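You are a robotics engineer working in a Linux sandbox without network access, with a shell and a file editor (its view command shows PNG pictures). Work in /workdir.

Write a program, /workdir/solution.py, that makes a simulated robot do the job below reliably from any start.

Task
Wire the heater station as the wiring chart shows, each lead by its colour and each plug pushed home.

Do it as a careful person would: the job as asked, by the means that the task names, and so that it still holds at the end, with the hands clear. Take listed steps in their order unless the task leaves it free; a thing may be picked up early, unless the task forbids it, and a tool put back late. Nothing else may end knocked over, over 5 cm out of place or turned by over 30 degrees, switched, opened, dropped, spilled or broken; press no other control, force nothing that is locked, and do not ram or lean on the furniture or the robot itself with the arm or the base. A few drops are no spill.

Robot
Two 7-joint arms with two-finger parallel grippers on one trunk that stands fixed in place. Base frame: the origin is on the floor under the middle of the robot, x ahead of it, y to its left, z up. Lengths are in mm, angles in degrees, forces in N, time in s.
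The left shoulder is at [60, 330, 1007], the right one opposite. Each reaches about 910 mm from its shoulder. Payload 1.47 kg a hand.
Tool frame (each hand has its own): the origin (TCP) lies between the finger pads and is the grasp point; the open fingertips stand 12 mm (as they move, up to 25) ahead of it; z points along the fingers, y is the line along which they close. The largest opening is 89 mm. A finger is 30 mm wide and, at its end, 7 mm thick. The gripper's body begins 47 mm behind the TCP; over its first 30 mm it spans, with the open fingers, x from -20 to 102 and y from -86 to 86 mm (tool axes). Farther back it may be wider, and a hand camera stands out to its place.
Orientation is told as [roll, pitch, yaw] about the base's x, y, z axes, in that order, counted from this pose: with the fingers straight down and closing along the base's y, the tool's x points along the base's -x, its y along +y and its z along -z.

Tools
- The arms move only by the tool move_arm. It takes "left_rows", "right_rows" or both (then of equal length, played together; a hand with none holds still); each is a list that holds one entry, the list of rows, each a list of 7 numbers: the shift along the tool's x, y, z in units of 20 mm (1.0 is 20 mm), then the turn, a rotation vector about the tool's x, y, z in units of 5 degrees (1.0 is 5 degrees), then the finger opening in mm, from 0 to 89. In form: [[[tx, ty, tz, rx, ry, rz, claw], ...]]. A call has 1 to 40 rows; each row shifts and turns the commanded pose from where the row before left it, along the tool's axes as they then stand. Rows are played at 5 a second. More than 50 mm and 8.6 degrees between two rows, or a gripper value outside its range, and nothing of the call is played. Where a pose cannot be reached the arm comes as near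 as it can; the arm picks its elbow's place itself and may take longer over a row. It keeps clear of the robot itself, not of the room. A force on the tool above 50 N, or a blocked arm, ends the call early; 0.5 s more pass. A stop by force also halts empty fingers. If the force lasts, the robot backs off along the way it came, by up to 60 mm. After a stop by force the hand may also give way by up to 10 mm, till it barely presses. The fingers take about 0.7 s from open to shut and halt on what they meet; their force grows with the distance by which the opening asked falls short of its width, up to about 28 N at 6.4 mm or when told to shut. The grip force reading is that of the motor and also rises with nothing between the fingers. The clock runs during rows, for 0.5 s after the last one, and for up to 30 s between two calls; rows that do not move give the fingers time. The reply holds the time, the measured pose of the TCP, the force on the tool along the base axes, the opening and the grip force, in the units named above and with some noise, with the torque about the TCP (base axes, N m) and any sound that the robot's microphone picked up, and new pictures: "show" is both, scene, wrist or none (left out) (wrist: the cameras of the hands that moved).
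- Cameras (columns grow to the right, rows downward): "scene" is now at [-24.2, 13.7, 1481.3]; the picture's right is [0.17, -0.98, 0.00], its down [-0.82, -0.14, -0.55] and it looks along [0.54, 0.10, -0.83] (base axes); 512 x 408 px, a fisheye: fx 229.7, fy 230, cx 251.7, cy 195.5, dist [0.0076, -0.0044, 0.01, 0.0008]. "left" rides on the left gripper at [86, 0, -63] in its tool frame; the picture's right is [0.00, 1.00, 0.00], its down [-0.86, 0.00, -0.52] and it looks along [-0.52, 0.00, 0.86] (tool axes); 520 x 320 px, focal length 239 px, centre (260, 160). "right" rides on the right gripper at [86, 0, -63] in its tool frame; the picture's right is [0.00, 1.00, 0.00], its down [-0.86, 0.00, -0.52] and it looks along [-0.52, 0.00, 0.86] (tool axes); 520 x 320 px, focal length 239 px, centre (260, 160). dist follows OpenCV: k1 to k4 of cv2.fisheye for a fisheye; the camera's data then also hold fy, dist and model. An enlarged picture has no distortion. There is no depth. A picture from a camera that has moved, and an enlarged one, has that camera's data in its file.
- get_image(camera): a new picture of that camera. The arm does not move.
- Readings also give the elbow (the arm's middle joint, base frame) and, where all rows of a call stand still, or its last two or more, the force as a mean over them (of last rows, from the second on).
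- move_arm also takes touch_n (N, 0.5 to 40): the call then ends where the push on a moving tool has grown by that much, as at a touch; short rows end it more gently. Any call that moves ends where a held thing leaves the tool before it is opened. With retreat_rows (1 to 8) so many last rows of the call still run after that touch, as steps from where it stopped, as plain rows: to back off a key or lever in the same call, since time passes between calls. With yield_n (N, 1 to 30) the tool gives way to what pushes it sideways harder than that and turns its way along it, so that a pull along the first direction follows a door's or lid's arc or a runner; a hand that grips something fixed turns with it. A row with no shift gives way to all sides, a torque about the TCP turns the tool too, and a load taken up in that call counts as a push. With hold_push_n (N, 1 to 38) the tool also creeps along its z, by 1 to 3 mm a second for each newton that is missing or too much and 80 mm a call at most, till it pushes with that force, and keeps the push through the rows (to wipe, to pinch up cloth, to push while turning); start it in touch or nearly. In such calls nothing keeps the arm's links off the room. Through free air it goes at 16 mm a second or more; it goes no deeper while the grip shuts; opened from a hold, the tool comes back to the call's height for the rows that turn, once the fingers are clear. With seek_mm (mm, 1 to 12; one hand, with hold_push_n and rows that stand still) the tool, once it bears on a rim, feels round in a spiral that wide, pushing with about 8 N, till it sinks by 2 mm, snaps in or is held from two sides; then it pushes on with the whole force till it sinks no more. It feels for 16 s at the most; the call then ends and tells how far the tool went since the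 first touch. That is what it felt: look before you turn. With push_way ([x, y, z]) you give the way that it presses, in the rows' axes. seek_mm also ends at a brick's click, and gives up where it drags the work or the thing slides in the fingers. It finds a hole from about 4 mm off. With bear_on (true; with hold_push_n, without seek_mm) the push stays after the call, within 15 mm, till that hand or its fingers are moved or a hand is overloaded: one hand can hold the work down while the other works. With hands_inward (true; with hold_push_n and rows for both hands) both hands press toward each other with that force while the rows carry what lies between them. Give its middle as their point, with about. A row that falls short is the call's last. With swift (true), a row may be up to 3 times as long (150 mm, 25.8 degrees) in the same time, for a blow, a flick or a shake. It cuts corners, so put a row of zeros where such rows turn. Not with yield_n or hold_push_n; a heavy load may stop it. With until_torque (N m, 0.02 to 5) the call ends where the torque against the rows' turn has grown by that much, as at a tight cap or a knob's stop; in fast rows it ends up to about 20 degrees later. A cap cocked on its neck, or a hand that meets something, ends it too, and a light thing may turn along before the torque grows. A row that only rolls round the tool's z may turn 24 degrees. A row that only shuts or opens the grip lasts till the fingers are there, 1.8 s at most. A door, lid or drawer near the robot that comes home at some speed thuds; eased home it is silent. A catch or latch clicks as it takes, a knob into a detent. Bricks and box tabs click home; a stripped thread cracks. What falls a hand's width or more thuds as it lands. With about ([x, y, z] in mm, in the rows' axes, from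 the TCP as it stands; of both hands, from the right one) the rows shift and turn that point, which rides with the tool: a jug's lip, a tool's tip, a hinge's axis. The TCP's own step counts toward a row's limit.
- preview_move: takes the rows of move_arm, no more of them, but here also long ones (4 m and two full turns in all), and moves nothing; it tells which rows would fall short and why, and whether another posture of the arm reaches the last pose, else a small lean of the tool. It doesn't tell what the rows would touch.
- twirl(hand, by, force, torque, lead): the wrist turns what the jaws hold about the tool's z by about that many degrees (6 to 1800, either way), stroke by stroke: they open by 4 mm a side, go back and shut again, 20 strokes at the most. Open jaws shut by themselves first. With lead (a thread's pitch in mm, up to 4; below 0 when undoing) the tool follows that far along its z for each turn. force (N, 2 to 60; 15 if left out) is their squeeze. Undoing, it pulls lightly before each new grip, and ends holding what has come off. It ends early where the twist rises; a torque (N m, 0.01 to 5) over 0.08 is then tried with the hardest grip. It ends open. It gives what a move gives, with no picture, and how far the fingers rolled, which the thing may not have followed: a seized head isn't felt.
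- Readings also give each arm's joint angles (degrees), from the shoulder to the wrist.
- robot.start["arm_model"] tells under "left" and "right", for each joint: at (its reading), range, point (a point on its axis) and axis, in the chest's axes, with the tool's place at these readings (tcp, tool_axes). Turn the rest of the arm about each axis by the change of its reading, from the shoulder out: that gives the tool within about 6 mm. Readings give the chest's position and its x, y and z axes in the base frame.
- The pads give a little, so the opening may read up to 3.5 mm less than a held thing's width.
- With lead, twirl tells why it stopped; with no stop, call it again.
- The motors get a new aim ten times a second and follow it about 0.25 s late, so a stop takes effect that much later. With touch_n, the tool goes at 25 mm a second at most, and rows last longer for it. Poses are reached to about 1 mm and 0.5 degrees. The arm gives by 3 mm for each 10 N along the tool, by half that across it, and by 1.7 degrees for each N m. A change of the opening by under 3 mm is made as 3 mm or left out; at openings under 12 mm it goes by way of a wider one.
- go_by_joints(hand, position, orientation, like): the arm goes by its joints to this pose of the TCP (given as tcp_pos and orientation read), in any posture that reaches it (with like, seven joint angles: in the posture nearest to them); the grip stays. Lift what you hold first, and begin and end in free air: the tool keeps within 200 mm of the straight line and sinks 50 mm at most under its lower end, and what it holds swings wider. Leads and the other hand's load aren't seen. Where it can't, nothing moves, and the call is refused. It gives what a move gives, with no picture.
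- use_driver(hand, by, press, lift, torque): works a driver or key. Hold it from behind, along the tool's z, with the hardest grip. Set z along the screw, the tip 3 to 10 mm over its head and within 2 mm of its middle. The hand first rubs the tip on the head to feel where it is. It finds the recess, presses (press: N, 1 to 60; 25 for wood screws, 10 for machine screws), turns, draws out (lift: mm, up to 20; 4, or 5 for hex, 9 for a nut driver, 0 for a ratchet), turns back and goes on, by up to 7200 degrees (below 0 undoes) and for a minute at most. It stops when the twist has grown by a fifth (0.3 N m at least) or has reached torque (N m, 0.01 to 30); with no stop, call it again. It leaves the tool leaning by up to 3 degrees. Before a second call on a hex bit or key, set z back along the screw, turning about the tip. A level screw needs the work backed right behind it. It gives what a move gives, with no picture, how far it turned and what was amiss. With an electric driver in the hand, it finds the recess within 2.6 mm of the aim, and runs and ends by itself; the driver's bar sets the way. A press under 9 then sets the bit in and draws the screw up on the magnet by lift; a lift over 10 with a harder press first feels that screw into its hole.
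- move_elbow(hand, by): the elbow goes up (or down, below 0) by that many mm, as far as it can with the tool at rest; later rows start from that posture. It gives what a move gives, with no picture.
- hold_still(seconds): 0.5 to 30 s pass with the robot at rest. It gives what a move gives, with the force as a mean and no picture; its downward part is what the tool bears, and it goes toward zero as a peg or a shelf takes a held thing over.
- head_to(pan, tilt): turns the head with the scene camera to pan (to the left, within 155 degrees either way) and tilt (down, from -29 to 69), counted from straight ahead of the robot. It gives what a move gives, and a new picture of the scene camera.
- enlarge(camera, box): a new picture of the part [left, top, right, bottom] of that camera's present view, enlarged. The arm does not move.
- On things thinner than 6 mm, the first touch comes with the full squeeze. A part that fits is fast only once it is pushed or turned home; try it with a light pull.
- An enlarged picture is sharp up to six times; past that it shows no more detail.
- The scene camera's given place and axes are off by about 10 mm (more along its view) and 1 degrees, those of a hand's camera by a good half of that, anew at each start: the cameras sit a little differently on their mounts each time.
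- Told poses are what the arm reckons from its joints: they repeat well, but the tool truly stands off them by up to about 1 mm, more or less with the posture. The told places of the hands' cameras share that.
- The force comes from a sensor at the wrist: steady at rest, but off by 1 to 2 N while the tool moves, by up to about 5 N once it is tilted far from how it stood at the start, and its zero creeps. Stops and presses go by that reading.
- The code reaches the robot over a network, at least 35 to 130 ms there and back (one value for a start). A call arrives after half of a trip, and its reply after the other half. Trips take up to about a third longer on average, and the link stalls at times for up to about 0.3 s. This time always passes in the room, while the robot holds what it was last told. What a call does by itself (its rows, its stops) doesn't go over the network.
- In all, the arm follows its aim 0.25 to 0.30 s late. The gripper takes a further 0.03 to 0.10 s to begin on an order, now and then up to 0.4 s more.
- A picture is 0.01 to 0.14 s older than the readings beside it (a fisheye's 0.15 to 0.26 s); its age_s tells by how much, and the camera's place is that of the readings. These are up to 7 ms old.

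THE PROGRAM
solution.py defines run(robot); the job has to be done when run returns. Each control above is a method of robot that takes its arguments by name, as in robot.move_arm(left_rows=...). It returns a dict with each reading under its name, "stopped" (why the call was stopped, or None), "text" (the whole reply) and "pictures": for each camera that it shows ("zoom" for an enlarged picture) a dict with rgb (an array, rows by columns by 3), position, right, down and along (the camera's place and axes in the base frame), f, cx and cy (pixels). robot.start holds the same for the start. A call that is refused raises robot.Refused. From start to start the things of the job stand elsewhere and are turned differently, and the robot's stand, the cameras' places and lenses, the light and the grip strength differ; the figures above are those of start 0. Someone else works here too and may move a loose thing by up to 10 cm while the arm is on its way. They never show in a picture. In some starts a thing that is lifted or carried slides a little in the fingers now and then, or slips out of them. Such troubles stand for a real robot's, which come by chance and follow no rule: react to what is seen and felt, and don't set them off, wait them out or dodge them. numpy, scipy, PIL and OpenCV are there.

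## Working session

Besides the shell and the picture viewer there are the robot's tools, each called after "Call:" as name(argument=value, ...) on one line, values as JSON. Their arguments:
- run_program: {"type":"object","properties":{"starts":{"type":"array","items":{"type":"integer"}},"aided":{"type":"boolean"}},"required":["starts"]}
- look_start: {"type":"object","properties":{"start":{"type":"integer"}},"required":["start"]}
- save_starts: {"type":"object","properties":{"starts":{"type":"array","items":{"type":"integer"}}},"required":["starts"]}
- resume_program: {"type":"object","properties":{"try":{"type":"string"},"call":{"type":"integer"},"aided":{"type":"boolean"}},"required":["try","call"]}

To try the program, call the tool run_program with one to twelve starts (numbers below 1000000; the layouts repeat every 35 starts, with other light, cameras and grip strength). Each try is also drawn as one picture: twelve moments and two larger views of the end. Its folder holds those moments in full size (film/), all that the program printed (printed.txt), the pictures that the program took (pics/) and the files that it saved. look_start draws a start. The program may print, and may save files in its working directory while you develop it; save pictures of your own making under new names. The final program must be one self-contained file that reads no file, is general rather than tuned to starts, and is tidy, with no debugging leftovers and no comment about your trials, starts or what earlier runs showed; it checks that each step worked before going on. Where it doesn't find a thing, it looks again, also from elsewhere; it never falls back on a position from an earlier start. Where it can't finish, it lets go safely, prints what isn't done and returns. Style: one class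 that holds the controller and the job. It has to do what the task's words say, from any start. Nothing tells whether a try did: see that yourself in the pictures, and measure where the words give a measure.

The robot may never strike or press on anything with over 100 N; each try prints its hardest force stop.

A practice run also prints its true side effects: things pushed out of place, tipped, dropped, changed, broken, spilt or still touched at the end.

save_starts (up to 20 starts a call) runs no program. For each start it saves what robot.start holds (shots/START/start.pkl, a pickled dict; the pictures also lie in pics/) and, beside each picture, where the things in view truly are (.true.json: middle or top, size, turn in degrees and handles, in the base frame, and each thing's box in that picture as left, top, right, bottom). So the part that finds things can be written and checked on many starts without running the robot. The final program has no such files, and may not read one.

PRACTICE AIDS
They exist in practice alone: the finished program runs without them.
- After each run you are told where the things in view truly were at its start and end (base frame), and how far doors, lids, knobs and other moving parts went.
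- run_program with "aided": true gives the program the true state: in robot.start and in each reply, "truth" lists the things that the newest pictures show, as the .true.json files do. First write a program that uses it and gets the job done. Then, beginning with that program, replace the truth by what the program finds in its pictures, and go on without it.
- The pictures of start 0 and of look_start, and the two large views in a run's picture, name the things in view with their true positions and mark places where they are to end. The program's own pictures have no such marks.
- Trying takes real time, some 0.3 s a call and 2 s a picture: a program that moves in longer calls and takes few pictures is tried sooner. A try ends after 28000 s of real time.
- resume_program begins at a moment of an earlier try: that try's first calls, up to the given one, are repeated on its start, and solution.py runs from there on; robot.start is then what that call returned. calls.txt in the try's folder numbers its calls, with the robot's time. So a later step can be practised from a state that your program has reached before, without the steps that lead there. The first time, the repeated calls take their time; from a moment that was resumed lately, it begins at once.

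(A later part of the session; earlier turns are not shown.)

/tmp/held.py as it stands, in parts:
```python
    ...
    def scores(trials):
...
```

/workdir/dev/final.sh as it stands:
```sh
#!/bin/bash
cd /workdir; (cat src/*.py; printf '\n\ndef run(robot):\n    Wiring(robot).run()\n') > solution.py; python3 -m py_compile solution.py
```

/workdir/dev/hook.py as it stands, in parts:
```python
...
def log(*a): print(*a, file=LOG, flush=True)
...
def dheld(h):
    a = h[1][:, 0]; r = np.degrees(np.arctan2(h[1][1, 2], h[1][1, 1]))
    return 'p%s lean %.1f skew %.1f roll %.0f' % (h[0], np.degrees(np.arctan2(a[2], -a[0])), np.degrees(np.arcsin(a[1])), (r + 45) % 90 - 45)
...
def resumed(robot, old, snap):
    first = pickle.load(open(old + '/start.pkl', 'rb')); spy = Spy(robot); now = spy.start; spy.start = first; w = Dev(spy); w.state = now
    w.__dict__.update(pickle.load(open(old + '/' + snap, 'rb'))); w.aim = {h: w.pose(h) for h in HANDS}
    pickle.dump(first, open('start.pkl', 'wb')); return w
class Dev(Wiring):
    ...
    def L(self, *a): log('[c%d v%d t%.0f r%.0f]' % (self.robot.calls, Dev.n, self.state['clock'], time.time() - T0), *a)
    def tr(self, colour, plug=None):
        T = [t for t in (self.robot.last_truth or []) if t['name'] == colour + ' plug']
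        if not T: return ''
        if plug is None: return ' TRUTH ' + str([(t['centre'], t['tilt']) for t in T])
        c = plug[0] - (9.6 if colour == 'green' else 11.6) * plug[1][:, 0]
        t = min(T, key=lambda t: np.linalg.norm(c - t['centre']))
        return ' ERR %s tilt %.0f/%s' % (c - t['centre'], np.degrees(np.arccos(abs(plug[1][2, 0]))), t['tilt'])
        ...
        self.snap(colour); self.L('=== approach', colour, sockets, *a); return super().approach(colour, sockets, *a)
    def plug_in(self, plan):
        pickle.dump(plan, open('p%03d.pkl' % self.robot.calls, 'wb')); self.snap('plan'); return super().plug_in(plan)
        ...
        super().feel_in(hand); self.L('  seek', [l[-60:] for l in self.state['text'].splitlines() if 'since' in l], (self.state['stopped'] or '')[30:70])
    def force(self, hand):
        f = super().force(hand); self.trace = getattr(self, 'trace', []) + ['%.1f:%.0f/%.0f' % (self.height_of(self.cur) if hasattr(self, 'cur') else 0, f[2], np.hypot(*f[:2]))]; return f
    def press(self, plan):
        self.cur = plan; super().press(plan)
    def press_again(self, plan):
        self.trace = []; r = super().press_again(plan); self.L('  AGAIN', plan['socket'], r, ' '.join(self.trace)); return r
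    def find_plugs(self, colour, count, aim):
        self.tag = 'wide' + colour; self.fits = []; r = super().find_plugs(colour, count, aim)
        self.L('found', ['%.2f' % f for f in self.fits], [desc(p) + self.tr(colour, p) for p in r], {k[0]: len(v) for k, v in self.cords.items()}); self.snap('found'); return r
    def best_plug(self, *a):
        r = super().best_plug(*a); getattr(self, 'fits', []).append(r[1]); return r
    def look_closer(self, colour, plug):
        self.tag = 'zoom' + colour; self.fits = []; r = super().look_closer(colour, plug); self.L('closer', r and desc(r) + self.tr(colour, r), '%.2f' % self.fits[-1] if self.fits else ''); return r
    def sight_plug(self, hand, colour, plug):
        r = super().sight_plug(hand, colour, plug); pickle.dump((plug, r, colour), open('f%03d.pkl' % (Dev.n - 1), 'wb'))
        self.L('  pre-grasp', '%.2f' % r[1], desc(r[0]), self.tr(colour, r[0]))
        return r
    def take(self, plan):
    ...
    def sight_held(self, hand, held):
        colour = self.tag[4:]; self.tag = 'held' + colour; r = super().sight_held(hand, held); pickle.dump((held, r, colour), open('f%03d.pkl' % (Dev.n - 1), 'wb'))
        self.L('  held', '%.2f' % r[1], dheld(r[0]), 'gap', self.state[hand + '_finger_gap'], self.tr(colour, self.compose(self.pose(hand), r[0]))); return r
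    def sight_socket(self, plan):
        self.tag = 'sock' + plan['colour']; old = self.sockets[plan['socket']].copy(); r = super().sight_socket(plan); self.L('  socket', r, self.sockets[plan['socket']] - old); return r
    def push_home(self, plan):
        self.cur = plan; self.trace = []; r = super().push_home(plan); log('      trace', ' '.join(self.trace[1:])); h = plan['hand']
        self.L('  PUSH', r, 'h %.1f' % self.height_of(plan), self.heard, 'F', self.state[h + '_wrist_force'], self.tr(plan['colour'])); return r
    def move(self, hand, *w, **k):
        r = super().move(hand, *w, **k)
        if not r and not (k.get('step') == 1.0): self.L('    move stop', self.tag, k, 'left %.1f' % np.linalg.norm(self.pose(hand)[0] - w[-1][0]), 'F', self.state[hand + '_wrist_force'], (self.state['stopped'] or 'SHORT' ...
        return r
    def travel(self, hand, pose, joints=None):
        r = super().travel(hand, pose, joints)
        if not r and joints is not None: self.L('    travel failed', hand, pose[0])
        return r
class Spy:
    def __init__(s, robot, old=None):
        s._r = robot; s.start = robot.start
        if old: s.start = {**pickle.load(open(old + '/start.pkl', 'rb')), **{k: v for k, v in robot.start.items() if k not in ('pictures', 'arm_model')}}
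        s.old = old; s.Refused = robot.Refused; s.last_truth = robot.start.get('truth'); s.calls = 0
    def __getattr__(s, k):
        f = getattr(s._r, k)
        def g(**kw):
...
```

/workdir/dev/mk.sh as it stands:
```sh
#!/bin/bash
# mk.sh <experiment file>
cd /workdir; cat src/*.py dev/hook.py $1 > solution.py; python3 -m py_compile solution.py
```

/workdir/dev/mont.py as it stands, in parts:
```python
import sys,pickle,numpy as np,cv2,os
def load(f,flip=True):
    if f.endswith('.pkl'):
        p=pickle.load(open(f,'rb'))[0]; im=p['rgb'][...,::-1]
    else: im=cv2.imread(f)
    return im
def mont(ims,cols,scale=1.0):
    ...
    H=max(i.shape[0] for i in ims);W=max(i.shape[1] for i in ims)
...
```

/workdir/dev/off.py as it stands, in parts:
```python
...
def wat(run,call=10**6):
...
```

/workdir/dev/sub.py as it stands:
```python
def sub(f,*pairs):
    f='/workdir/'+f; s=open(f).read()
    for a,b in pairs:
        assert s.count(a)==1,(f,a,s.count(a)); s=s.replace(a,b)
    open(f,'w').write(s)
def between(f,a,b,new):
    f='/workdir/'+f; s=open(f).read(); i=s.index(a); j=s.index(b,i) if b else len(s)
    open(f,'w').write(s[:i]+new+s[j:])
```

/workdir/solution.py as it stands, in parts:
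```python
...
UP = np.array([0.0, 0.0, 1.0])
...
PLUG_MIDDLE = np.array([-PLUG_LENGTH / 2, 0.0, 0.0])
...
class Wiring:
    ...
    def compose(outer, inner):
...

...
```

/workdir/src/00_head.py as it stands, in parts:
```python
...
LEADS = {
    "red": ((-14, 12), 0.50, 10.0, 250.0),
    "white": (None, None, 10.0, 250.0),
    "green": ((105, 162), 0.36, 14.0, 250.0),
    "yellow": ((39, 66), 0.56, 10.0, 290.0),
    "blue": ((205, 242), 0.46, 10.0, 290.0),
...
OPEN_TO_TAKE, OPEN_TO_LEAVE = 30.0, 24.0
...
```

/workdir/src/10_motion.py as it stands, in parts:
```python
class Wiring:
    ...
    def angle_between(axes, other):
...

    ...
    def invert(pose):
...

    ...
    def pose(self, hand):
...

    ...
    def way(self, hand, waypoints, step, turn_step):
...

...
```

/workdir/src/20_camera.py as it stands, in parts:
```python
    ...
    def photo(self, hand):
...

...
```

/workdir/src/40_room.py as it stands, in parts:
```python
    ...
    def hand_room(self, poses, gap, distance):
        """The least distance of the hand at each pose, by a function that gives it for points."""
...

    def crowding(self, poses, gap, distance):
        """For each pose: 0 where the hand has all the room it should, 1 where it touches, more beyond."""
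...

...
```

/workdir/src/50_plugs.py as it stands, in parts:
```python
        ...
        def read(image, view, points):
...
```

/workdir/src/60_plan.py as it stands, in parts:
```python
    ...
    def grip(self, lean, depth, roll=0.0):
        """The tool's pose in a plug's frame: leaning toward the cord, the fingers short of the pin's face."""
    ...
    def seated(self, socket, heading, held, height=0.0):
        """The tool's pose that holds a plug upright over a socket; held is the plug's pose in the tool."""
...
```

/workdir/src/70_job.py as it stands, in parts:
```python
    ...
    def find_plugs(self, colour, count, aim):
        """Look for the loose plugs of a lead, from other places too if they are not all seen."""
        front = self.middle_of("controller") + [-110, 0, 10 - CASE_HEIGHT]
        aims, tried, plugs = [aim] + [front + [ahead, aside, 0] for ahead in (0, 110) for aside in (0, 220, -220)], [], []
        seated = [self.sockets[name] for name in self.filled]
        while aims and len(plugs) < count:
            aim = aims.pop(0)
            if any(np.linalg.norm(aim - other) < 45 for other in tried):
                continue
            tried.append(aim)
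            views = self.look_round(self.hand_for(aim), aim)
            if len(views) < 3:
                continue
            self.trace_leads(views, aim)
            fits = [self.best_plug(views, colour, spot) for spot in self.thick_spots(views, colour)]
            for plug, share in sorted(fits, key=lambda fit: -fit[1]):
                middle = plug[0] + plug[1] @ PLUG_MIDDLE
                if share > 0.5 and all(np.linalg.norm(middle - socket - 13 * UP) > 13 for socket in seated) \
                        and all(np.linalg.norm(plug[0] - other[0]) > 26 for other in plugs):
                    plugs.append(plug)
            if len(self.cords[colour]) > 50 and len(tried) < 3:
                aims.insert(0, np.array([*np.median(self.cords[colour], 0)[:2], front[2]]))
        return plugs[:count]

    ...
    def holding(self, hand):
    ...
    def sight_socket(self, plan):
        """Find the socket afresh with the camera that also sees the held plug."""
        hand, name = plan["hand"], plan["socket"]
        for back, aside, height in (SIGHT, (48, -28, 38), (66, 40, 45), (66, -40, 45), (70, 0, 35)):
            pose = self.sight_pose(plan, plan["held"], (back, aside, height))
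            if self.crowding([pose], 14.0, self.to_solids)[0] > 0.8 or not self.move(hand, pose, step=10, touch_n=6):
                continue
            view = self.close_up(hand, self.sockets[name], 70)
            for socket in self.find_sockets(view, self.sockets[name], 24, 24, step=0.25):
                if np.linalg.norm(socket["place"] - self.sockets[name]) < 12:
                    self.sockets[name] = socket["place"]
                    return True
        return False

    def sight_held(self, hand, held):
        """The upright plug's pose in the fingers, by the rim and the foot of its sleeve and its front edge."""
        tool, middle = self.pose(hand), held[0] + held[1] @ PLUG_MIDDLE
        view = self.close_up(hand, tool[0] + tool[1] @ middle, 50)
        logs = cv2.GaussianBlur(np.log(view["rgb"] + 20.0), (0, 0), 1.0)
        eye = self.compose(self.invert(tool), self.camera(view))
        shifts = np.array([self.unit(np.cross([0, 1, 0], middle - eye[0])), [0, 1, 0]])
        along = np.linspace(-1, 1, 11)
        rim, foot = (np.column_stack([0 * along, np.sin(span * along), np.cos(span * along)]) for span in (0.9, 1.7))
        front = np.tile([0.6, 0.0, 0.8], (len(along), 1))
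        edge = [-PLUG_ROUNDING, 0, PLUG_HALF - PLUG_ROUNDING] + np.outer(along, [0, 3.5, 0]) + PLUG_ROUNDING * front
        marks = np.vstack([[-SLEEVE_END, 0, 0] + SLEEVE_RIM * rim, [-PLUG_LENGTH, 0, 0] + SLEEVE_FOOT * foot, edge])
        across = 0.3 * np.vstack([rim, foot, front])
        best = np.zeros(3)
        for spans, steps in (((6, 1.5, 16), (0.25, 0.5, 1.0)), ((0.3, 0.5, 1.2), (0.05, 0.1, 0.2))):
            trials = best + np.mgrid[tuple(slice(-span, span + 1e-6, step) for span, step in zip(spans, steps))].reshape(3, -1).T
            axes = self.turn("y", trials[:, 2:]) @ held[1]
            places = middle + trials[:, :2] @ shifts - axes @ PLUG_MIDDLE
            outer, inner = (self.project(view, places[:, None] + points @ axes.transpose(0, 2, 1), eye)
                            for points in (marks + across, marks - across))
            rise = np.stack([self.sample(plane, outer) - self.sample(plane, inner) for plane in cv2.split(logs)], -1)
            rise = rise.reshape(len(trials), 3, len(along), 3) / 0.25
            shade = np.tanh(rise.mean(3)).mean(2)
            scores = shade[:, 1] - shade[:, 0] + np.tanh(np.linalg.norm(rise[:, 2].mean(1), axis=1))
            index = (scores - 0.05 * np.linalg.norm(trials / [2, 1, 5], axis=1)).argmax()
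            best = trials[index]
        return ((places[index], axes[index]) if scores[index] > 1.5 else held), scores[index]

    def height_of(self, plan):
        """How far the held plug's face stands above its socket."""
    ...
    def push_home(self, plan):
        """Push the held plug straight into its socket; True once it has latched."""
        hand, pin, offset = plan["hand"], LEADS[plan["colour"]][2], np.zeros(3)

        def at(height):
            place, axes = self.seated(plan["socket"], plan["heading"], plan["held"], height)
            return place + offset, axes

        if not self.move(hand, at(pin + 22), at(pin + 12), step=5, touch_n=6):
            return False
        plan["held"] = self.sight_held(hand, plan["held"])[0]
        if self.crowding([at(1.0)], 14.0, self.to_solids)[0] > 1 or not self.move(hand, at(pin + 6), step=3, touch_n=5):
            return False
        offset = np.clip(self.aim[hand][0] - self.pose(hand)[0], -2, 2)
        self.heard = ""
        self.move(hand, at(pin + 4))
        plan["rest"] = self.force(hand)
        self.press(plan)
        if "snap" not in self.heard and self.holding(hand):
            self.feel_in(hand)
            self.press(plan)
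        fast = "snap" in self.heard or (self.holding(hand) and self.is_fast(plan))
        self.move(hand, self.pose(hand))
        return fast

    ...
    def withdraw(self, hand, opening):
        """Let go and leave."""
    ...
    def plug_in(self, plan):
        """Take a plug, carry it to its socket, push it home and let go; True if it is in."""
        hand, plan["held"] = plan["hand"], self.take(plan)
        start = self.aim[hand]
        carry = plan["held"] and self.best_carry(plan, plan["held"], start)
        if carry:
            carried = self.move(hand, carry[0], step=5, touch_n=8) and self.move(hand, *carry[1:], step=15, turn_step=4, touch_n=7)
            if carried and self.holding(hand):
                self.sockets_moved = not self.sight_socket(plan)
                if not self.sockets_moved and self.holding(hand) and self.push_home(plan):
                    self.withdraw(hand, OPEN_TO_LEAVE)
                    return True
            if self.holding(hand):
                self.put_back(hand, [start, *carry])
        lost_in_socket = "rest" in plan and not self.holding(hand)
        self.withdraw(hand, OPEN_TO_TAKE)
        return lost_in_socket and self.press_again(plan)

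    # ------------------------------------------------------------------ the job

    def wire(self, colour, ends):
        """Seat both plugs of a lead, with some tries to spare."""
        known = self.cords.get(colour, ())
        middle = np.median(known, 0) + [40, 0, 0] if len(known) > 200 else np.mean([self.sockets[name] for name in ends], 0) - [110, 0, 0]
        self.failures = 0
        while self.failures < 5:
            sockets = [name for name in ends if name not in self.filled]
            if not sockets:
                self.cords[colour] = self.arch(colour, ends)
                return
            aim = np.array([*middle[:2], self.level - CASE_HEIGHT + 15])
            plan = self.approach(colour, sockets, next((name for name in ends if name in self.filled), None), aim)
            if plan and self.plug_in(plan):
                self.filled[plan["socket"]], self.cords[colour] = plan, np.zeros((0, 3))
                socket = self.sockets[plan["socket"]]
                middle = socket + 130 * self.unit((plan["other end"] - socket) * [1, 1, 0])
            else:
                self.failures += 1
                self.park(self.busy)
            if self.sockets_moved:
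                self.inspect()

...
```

View /workdir/pics/m0.png

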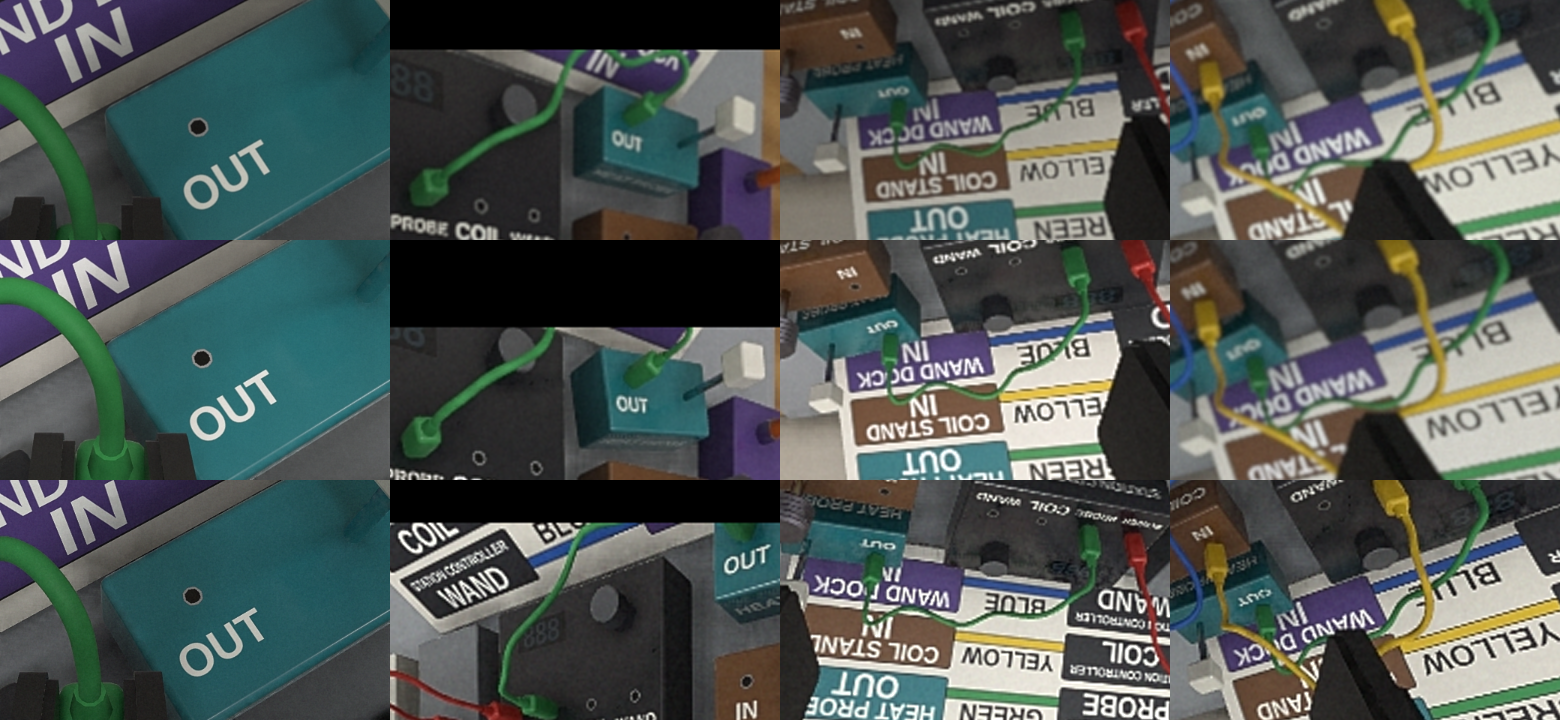

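```bash
cd /workdir; grep -l "move stop heldgreen" runs/020*/log.txt; grep -A22 "approach green \[('heat" runs/020_start51/log.txt | grep "held \|seek\|trace\|PUSH\|socket True" | cut -c1-800; cat > /tmp/a.py <<'E'
exec(open('/workdir/dev/off.py').read())
run='runs/020_start3'; w=wat(run,283); plan=pickle.load(open(run+'/p282.pkl','rb')); held=pickle.load(open(run+'/f072.pkl','rb'))[1][0]
hs=np.arange(-60,11,5.); print(hs); 
np.set_printoptions(precision=2)
print(w.crowding([w.seated(plan['socket'],h,held,1.0) for h in hs],14.,w.to_solids)); print(w.hand_room([w.seated(plan['socket'],h,held,1.0) for h in hs],14.,w.to_solids))
for lean in (24,30,36):
    held=w.invert(w.grip(lean,9.)); print(lean,w.hand_room([w.seated(plan['socket'],h,held,0.0) for h in hs],24.,w.to_solids))
E
python3 /tmp/a.py; grep -h trace runs/020*/log.txt | awk '{print NF-1}' | sort -n | uniq -c | tr '\n' ';'; grep -c seek runs/020*/log.txt | tr '\n' ' ' | sed 's/runs.020_start//g; s/.log.txt//g'
```

```text
runs/020_start51/log.txt
runs/020_start53/log.txt
[c278 v72 t573 r1229]   socket True [0.8 0.2 0. ]
[c280 v73 t577 r1242]   held 2.23 p[-14.9  -0.7  31.6] lean 23.6 skew 0.0 roll 0 gap 13.7  ERR [ 0.   1.3 -1. ] tilt 6/5
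[c307 v73 t612 r1363]   seek ['the left tool went since the first touch: [-10.0, 0.4, 1.5]'] 
      trace 18.2:-0/2 16.3:-0/1 14.2:-0/2 13.0:1/1 12.9:4/2 12.8:6/1 11.2:4/3 6.4:4/1 6.3:6/2 6.0:7/3 5.8:9/2 5.6:10/2 5.5:12/2 5.5:14/2 4.9:16/3 4.7:18/2 4.7:19/2 4.8:21/4 4.7:23/3 4.7:24/3 4.7:26/3 4.7:28/2 4.6:30/3 4.5:32/2 4.3:34/3 4.1:8/2 4.0:11/1 3.8:13/2 3.3:14/1 -0.6:11/2
[c312 v73 t616 r1379]   PUSH True h -0.6 heard: snap F [1.8, -1.7, 8.9]  TRUTH [([743.0, -81.0, 801.0], 1), ([669.0, 70.0, 801.0], 1)]
[-60. -55. -50. -45. -40. -35. -30. -25. -20. -15. -10.  -5.   0.   5.  10.]
[1.23 1.23 1.23 1.23 1.23 1.23 1.23 1.21 0.96 1.03 1.22 1.56 2.03 2.43 2.64]
[ -3.39  -3.39  -3.39  -3.39  -3.39  -3.39  -3.39  -3.16   0.62  -0.39  -3.31  -8.4  -15.5  -21.5  -24.56]
24 [  3.     3.     3.     3.     3.     3.     3.     3.     2.5   -0.23  -0.87  -7.   -13.9  -18.82 -19.83]
30 [  3.     3.     3.     3.     3.     3.     3.     3.     3.     0.73   0.46  -4.9   -8.03 -10.39 -11.2 ]
36 [ 3.    3.    3.    3.    3.    3.    3.    3.    3.    2.58  1.04 -3.54 -5.76 -5.21 -2.86]
      1 0;      1 9;      7 10;     24 11;     45 12;     22 13;      7 14;      7 15;      3 16;      2 17;      1 23;      1 30;      1 40;15:0 3:3 41:0 45:0 46:0 47:0 48:0 49:0 51:1 52:0 53:0 54:0 
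```

```bash
cd /workdir; sed -n '/^\[c27[0-9] /,/^\[c282/p' runs/020_start3/log.txt | cut -c1-260 | head; sed -n '276,283p' runs/020_start3/calls.txt | cut -c1-150; ls runs/020_start51/p2*.pkl; grep -h "travel failed\|REFUSED\|preview " runs/020*/log.txt runs/019_start[258]*/log.txt | cut -c1-200
python3 - <<'E'
import sys; sys.path.insert(0,'/workdir/dev')
from sub import *
f='src/70_job.py'
between(f,'    def press(self','    def push_home','''    def press(self, plan):
        """Press down step by step, till the plug snaps home or will not go on.

        The hand gives way to side forces, and takes back the tilt that the load gives to its wrist."""
        hand, pin = plan["hand"], LEADS[plan["colour"]][2]
        upright = self.seated(plan["socket"], plan["heading"], plan["held"])[1]
        for _ in range(24):
            push, on_rim = self.force(hand) - plan["rest"], self.height_of(plan) > pin - 2
            if "snap" in self.heard or push[2] > (21 if on_rim else 31) or not self.holding(hand):
                return
            place, axes = self.aim[hand]
            tilt = np.clip(0.7 * Rotation.from_matrix(upright @ self.pose(hand)[1].T).as_rotvec(), -0.015, 0.015)
            self.move(hand, (place + [*np.clip(0.25 * push[:2], -1, 1), -2.0], Rotation.from_rotvec(tilt).as_matrix() @ axes))

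''')
sub('dev/hook.py',("['%.1f:%.0f/%.0f' % (self.height_of(self.cur) if hasattr(self, 'cur') else 0, f[2], np.hypot(*f[:2]))]; return f",
"['%.1f:%.0f/%.0f/%.1f' % (self.height_of(self.cur), f[2], np.hypot(*f[:2]), self.angle_between(self.pose(hand)[1], self.seated(self.cur['socket'], self.cur['heading'], self.cur['held'])[1]))] if hasattr(self, 'cur') else []; return f"))
E
```

```text
[c271 v67 t520 r1113] found ['0.86', '0.53'] ['c[559.1 121.4 761.2] yaw 146 pitch 22.9 roll -15 ERR [-1.2  2.  -1. ] tilt 67/69'] {'r': 80, 'w': 80, 'g': 1901, 'y': 1127, 'b': 1469}
[c277 v70 t532 r1127] closer c[559.4 121.8 760.3] yaw 148 pitch 21.1 roll -4 ERR [-1.   2.3 -1.8] tilt 69/69 0.85
[c279 v70 t539 r1137]     travel failed right [571.3 123.4 826.1]
[c282 v70 t549 r1147] take {'cost': 4.35, 'hand': 'right', 'lean': 24.0, 'roll': 3.63, 'socket': ('heat probe', 0), 'heading': -30.0} c[559.4 121.8 760.3] yaw 148 pitch 21.1 roll -4
276 531.8 s go_by_joints
277 531.8 s enlarge
278 537.8 s go_by_joints
279 539.4 s move_arm
280 544.0 s go_by_joints
281 548.8 s move_arm
282 548.8 s preview_move
283 548.8 s enlarge
runs/020_start51/p222.pkl
runs/020_start51/p270.pkl
[c279 v70 t539 r1137]     travel failed right [571.3 123.4 826.1]
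```

```bash
cd /workdir; python3 - <<'E'
import sys; sys.path.insert(0,'/workdir/dev')
from sub import *
f='src/70_job.py'
sub(f,('''    def sight_socket(self, plan):''','''    def force(self, hand):
        return np.array(self.state[hand + "_wrist_force"], float)

    def carried_freely(self, plan):
        """Whether the plug is still in the fingers, with its cord slack."""
        return self.holding(plan["hand"]) and np.linalg.norm(self.force(plan["hand"]) - plan["slack"]) < 6.0

    def carry(self, plan, *poses, step=10.0):
        """Take the held plug from pose to pose; False if it bumps, is lost or pulls at its cord."""
        return all(self.move(plan["hand"], pose, step=step, turn_step=4, touch_n=6) and self.carried_freely(plan)
                   for pose in poses)

    def sight_socket(self, plan):'''),
('''    def force(self, hand):
        return np.array(self.state[hand + "_wrist_force"], float)

    def press''','''    def press'''),
('''            if self.crowding([pose], 14.0, self.to_solids)[0] > 0.8 or not self.move(hand, pose, step=10, touch_n=6):
                continue
''','''            if self.crowding([pose], 14.0, self.to_solids)[0] > 0.8:
                continue
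            if not self.carry(plan, pose):
                return False
'''),
('''                    return True
        return False

    def sight_held''','''                    return True
        self.sockets_moved = True
        return False

    def sight_held'''))
between(f,'    def push_home','        offset = np.clip','''    def push_home(self, plan):
        """Push the held plug straight into its socket; True once it has latched."""
        hand, pin, offset = plan["hand"], LEADS[plan["colour"]][2], np.zeros(3)

        def at(height):
            place, axes = self.seated(plan["socket"], plan["heading"], plan["held"], height)
            return place + offset, axes

        if not self.carry(plan, at(pin + 22), at(pin + 12), step=5):
            return False
        plan["held"] = self.sight_held(hand, plan["held"])[0]
        changes = np.arange(-20.0, 21.0, 5.0)
        crowding = self.crowding([self.seated(plan["socket"], plan["heading"] + change, plan["held"], 1.0)
                                  for change in changes], 14.0, self.to_solids)
        plan["heading"] += changes[(np.maximum(crowding, 0.8) + np.abs(changes) / 200).argmin()]
        if crowding.min() > 1.05 or not self.carry(plan, at(pin + 6), step=3):
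            return False
''')
between(f,'        if carry:','            if self.holding(hand):\n                self.put_back','''        if carry:
            lifted = self.move(hand, carry[0], step=5, touch_n=8)
            plan["slack"] = self.force(hand)
            if lifted and self.carry(plan, *carry[1:], step=15) and self.sight_socket(plan) and self.push_home(plan):
                self.withdraw(hand, OPEN_TO_LEAVE)
                return True
''')
s=open(f).read(); i=s.index('    def plug_in'); j=s.index('# ------------------------------------------------------------------ the job')
import re
body=s[i:j].replace('carry = plan','way = plan').replace('if carry:','if way:').replace('carry[0]','way[0]').replace('*carry[1:]','*way[1:]').replace('*carry]','*way]')
open(f,'w').write(s[:i]+body+s[j:]); print(body)
sub('dev/hook.py',("    def sight_socket(self, plan):","""    def carried_freely(self, plan):
        r = super().carried_freely(plan); d = np.linalg.norm(np.array(self.state[plan['hand'] + '_wrist_force']) - plan['slack']); self.pull = getattr(self, 'pull', []) + ['%.0f' % d]
        if not r: self.L('    NOT FREE', '%.1f' % d, 'gap', self.state[plan['hand'] + '_finger_gap'])
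        return r
    def sight_socket(self, plan):"""),
("log('      trace', ' '.join(self.trace[1:]))","log('      trace', ''.join(getattr(self, 'pull', [])), ' '.join(self.trace[1:])); self.pull = []; del self.cur"),
("self.cur = plan; self.trace = []; r = super().push_home(plan)","self.cur = plan; r = super().push_home(plan)"),
("    def press(self, plan):\n        self.cur = plan; super().press(plan)","    def press(self, plan):\n        self.cur = plan; self.tracing = True; super().press(plan); self.tracing = False"),
("if hasattr(self, 'cur') else []; return f","if getattr(self, 'tracing', 0) else getattr(self, 'trace', []); return f"),
("self.pull = []; del self.cur","self.pull = []; self.trace = []"),("' '.join(self.trace[1:]))","' '.join(getattr(self, 'trace', [])))"))
E
cat > dev/e8.py <<'E'

def run(robot):
    old='/workdir/runs/020_start51'
    w=resumed(robot,old,'w270_plan.pkl'); plan=pickle.load(open(old+'/p270.pkl','rb'))
    w.plug_in(plan); w.photo(plan['hand']); w.L(w.tr('green'))
    print(open('log.txt').read())
E
dev/mk.sh dev/e8.py
```

```text
    def plug_in(self, plan):
        """Take a plug, carry it to its socket, push it home and let go; True if it is in."""
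        hand, plan["held"] = plan["hand"], self.take(plan)
        start = self.aim[hand]
        way = plan["held"] and self.best_carry(plan, plan["held"], start)
        if way:
            lifted = self.move(hand, way[0], step=5, touch_n=8)
            plan["slack"] = self.force(hand)
            if lifted and self.carry(plan, *way[1:], step=15) and self.sight_socket(plan) and self.push_home(plan):
                self.withdraw(hand, OPEN_TO_LEAVE)
                return True
            if self.holding(hand):
                self.put_back(hand, [start, *way])
        lost_in_socket = "rest" in plan and not self.holding(hand)
        self.withdraw(hand, OPEN_TO_TAKE)
        return lost_in_socket and self.press_again(plan)

    
```

Call:
resume_program(try="020_start51", call=270, aided=true)

```text
start 51: the program ran to its end; ended at 604 s after 36 calls; force stops 0; side effects: none; picture: runs/021_start51/film.png
truly, at the start (base frame, mm): red lead middle [573.0, 230.0, 754.0]; red plug middle [572.0, 366.0, 757.0], turned 44.0 degrees; red plug middle [576.0, 93.0, 757.0], turned 136.0 degrees; white lead middle [530.0, 229.0, 754.0]; white plug middle [529.0, 366.0, 757.0], turned 44.0 degrees; white plug middle [533.0, 92.0, 757.0], turned 136.0 degrees; green lead middle [487.0, 228.0, 754.0]; green plug middle [486.0, 367.0, 757.0], turned 61.0 degrees; green plug middle [491.0, 89.0, 757.0], turned 119.0 degrees; yellow lead middle [570.0, -131.0, 754.0]; yellow plug middle [571.0, 6.0, 757.0], turned 25.0 degrees; yellow plug middle [576.0, -267.0, 757.0], turned 151.0 degrees; blue lead middle [512.0, -132.0, 754.0]; blue plug middle [513.0, 5.0, 757.0], turned 25.0 degrees; blue plug middle [518.0, -268.0, 757.0], turned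 151.0 degrees; coil stand middle [660.0, -114.0, 796.0], turned -89.0 degrees
truly, at the end (base frame, mm): red lead middle [675.0, 143.0, 879.0]; red plug middle [668.0, 108.0, 803.0], turned -159.0 degrees; red plug middle [667.0, 181.0, 803.0], turned 19.0 degrees; white lead middle [671.0, 270.0, 878.0]; white plug middle [666.0, 221.0, 803.0], turned 16.0 degrees; green lead middle [728.0, -7.0, 843.0]; green plug middle [754.0, -84.0, 801.0], turned 149.0 degrees; green plug middle [669.0, 70.0, 801.0], turned 10.0 degrees; yellow lead middle [570.0, -131.0, 754.0]; yellow plug middle [571.0, 6.0, 757.0], turned 179.0 degrees; yellow plug middle [576.0, -267.0, 757.0], turned -1.0 degrees; blue lead middle [512.0, -132.0, 754.0]; blue plug middle [513.0, 5.0, 757.0], turned -172.0 degrees; blue plug middle [518.0, -268.0, 757.0], turned -2.0 degrees; coil stand middle [660.0, -114.0, 796.0], turned -89.0 degrees; station controller middle [697.0, 52.0, 777.0], turned -89.0 degrees
[c0 v0 t547 r977] take {'cost': 2.6, 'hand': 'left', 'lean': 30.0, 'roll': -106.13, 'socket': ('heat probe', 0), 'heading': -30.0} c[584.3 248.5 765.4] yaw 138 pitch 30.9 roll -29
[c1 v1 t547 r978]   pre-grasp 0.88 c[584.6 248.3 764.8] yaw 137 pitch 29.8 roll -36  ERR [ 0.6  1.1 -0.7] tilt 60/61
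[c4 v1 t552 r988]   taken p[-12.8  -0.   34.1] lean 29.9 skew 0.0 roll 0 gap 13.1
[c11 v2 t575 r1091]   socket True [0.5 0.3 0. ]
[c14 v3 t579 r1108]   held 2.21 p[-14.2  -1.1  32.3] lean 23.9 skew 0.0 roll 0 gap 13.1  ERR [-0.5  1.8 -0.9] tilt 6/5
       31 heard: snap
      trace 14221111 17.6:-0/1/0.3 15.6:0/1/0.3 13.7:-0/2/0.6 12.4:2/2/0.2 12.4:4/3/0.3 12.4:6/1/0.5 9.2:5/2/0.3 8.9:6/2/0.4 6.0:5/1/0.2 6.0:7/2/0.2 5.3:9/2/0.4 5.1:10/2/0.4 4.6:12/1/0.4 3.9:14/3/0.2 3.9:14/2/0.4 -0.3:12/3/0.3
[c32 v3 t594 r1173]   PUSH True h -0.3 heard: snap F [0.5, -0.9, 2.2]  TRUTH [([754.0, -84.0, 801.0], 1), ([669.0, 70.0, 801.0], 0)]
[c36 v4 t604 r1193]  TRUTH [([754.0, -84.0, 801.0], 1), ([669.0, 70.0, 801.0], 0)]
```

```bash
cd /workdir; python3 - <<'E'
import sys; sys.path.insert(0,'/workdir/dev')
from sub import *
f='src/70_job.py'
sub(f,('''        seated = [self.sockets[name] for name in self.filled]
''',''),
('''                middle = plug[0] + plug[1] @ PLUG_MIDDLE
                if share > 0.5 and all(np.linalg.norm(middle - socket - 13 * UP) > 13 for socket in seated) \\
                        and all(np.linalg.norm(plug[0] - other[0]) > 26 for other in plugs):
''','''                if share > 0.5 and self.is_loose(plug) and all(np.linalg.norm(plug[0] - other[0]) > 26 for other in plugs):
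'''),
('''    def find_plugs(self''','''    def is_loose(self, plug):
        """Whether a plug is neither one of the seated ones nor upright on a device."""
        middle = plug[0] + plug[1] @ PLUG_MIDDLE
        upright = plug[1][2, 0] < -0.95 and abs(plug[0][2] - self.level) < 8
        return not upright and all(np.linalg.norm(middle - self.sockets[name] - 13 * UP) > 13 for name in self.filled)

    def find_plugs(self'''),
('''        return ((places[index], axes[index]) if scores[index] > 1.5 else held), scores[index]''','''        return (places[index], axes[index]) if scores[index] > 1.5 else held'''),
('''self.sight_held(hand, plan["held"])[0]''','''self.sight_held(hand, plan["held"])'''),
('''        middle = np.median(known, 0) + [40, 0, 0] if len(known) > 200 else np.mean([self.sockets[name] for name in ends], 0) - [110, 0, 0]
''','''        before_sockets = np.mean([self.sockets[name] for name in ends], 0) - [110, 0, 0]
        middle = np.median(known, 0) + [40, 0, 0] if len(known) > 200 else before_sockets
'''))
sub('dev/hook.py',("self.L('  held', '%.2f' % r[1], dheld(r[0]),","self.L('  held', 'SAME' if r is held else '', dheld(r),"),("self.compose(self.pose(hand), r[0])","self.compose(self.pose(hand), r)"))
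E
dev/final.sh; awk 'length>125{print FILENAME":"FNR": "length}' src/*.py | tr '\n' ' '; grep -n -B1 "^    # ---" solution.py | grep -v "^--" | awk 'NR%2==1' | tr '\n' ' '; python3 - <<'E'
import re,ast
s=open('/workdir/solution.py').read()
for n in re.findall(r'def (\w+)',s)+re.findall(r'^([A-Z_]+)\b',s,re.M):
    if len(re.findall(r'\b'+n+r'\b',s))<2: print('unused',n)
E
wc solution.py
```

```text
src/10_motion.py:105: 127 src/30_sockets.py:140: 126 src/35_chart.py:65: 128 src/35_chart.py:70: 128 src/40_room.py:68: 126 src/40_room.py:79: 130 src/40_room.py:119: 142 src/50_plugs.py:159: 132 src/50_plugs.py:167: 135 src/50_plugs.py:184: 133 src/50_plugs.py:196: 128 src/60_plan.py:6: 130 src/60_plan.py:153: 126 src/70_job.py:145: 129 src/70_job.py:180: 126 85- 117- 196- 248- 310- 506- 595- 721- 943- 1124- 1394- unused __init__
 1460  9513 83164 solution.py
```

```bash
cd /workdir; awk 'length>120{print FILENAME":"FNR":"$0}' src/*.py | sed 's/^src.//; s/:  */: /' | cut -c1-175
```

```text
10_motion.py:105: line = [pose for before, after in zip([start] + part, part) for pose in self.steps(before, after, 0.1, 90)]
10_motion.py:118: return "every row is in reach" in self.robot.preview_move(**{hand + "_rows": [self.rows(hand, poses)]})["text"]
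30_sockets.py:104: slopes = np.array([(socket["pixel"] - view["centre"]) / view["f"] for (_, socket), view in zip(sightings, views)])
30_sockets.py:109: return values[:12].reshape(2, 6), np.column_stack([values[13:].reshape(-1, 2), np.full(len(names), values[12])])
30_sockets.py:140: found[hand] += self.sockets_in(self.close_up(hand, np.array([ahead, side * across, self.level]), 230))
30_sockets.py:176: own = {name: place for name, place in named[hand].items() if np.linalg.norm(place - self.sockets[name]) < 40}
35_chart.py:44: word = cv2.resize(patch[rows[0]:rows[-1] + 1, columns[0]:columns[-1] + 1], (48, 12), interpolation=cv2.INTER_AREA)
35_chart.py:65: patch = self.flatten(view, foot + axes @ [0, left, height + 11], -0.5 * axes[:, 1], -0.5 * axes[:, 2], (245, 46))[0]
35_chart.py:70: + (1 - word @ self.labels.get(name, 0 * word) if DEVICES[name[0]][1] > 1 else 0.2) for name in names])
40_room.py:11: balls += [(x, side * (half + 3.5), tip - z, 3.5) for x in (-11.5, -4, 4, 11.5) for z in (3.5, 11, 20, 30, 40)]
40_room.py:13: balls += [(0, side * (half + 14 + share * (32 - 0.2 * half)), -18 - 24 * share, 11.0) for share in (0, 0.5, 1)]
40_room.py:68: return self.to_cloud(np.vstack([np.zeros((0, 3))] + [cloud for colour, cloud in self.cords.items() if colour != but]))
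40_room.py:79: return min(self.hand_room(poses, self.claw[hand], lambda points: np.minimum(self.to_solids(points), cords(points))).min(),
40_room.py:119: self.move(hand, (aloft, self.steepened(axes, 60.0)), ((aloft + pose[0] + [100, 0, 0]) / 2, self.steepened(axes, 80.0)), touch_n=8)
50_plugs.py:23: mask = self.ramp(light - ground, 0.1, 0.42) * self.ramp(cv2.dilate(strength, np.ones((3, 3))), 0.27, 0.19)
50_plugs.py:100: self.cords[colour] = np.vstack([old[np.any((old < low) | (old > high), axis=1) | (shown < len(views))], new])
50_plugs.py:108: return min(bows, key=lambda bow: abs(np.linalg.norm(np.diff(bow, axis=0), axis=1).sum() + 20 - LEADS[colour][3]))
50_plugs.py:136: pins = np.column_stack([np.sqrt(1 - rise ** 2) * np.cos(bearing), np.sqrt(1 - rise ** 2) * np.sin(bearing), rise])
50_plugs.py:159: corners = np.array(list(itertools.product((PLUG_ROUNDING - PLUG_LENGTH, -PLUG_ROUNDING), (-inner, inner), (-inner, inner))))
50_plugs.py:167: balls += [(x, 0, 0, np.interp(-x, (PLUG_LENGTH, SLEEVE_END), (SLEEVE_FOOT, SLEEVE_RIM))) for x in (-27.5, -29.5, -31.5, -33.5)]
50_plugs.py:184: profile = self.sample(self.lead_mask(view, colour), self.project(view, points[:, None] + shifts[:, None] * normals[:, None]))
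50_plugs.py:196: firmness = 1 / np.concatenate([doubt[:3], np.radians(doubt[3:]), np.full(slides.size, 0.6 if len(views) > 1 else 1e-3)])
60_plan.py:6: place = np.array([-3.0 - FINGER_TIP * sine - FINGER_HALF * cosine, 0.0, FINGER_TIP * cosine + FINGER_HALF * sine - depth])
60_plan.py:73: return np.where(solid > 0.8, np.inf, 3 * solid + soft + (np.maximum(0, 90 - apart) / 45) ** 2 + (headings / 70) ** 2)
60_plan.py:153: anyway = {socket: min(3.0, self.seat_costs(colour, socket, headings, usual, self.sockets[socket] + [100, 0, 0]).min())
70_job.py:22: aims, tried, plugs = [aim] + [front + [ahead, aside, 0] for ahead in (0, 110) for aside in (0, 220, -220)], [], []
70_job.py:34: if share > 0.5 and self.is_loose(plug) and all(np.linalg.norm(plug[0] - other[0]) > 26 for other in plugs):
70_job.py:145: trials = best + np.mgrid[tuple(slice(-span, span + 1e-6, step) for span, step in zip(spans, steps))].reshape(3, -1).T
70_job.py:180: self.move(hand, (place + [*np.clip(0.25 * push[:2], -1, 1), -2.0], Rotation.from_rotvec(tilt).as_matrix() @ axes))
```

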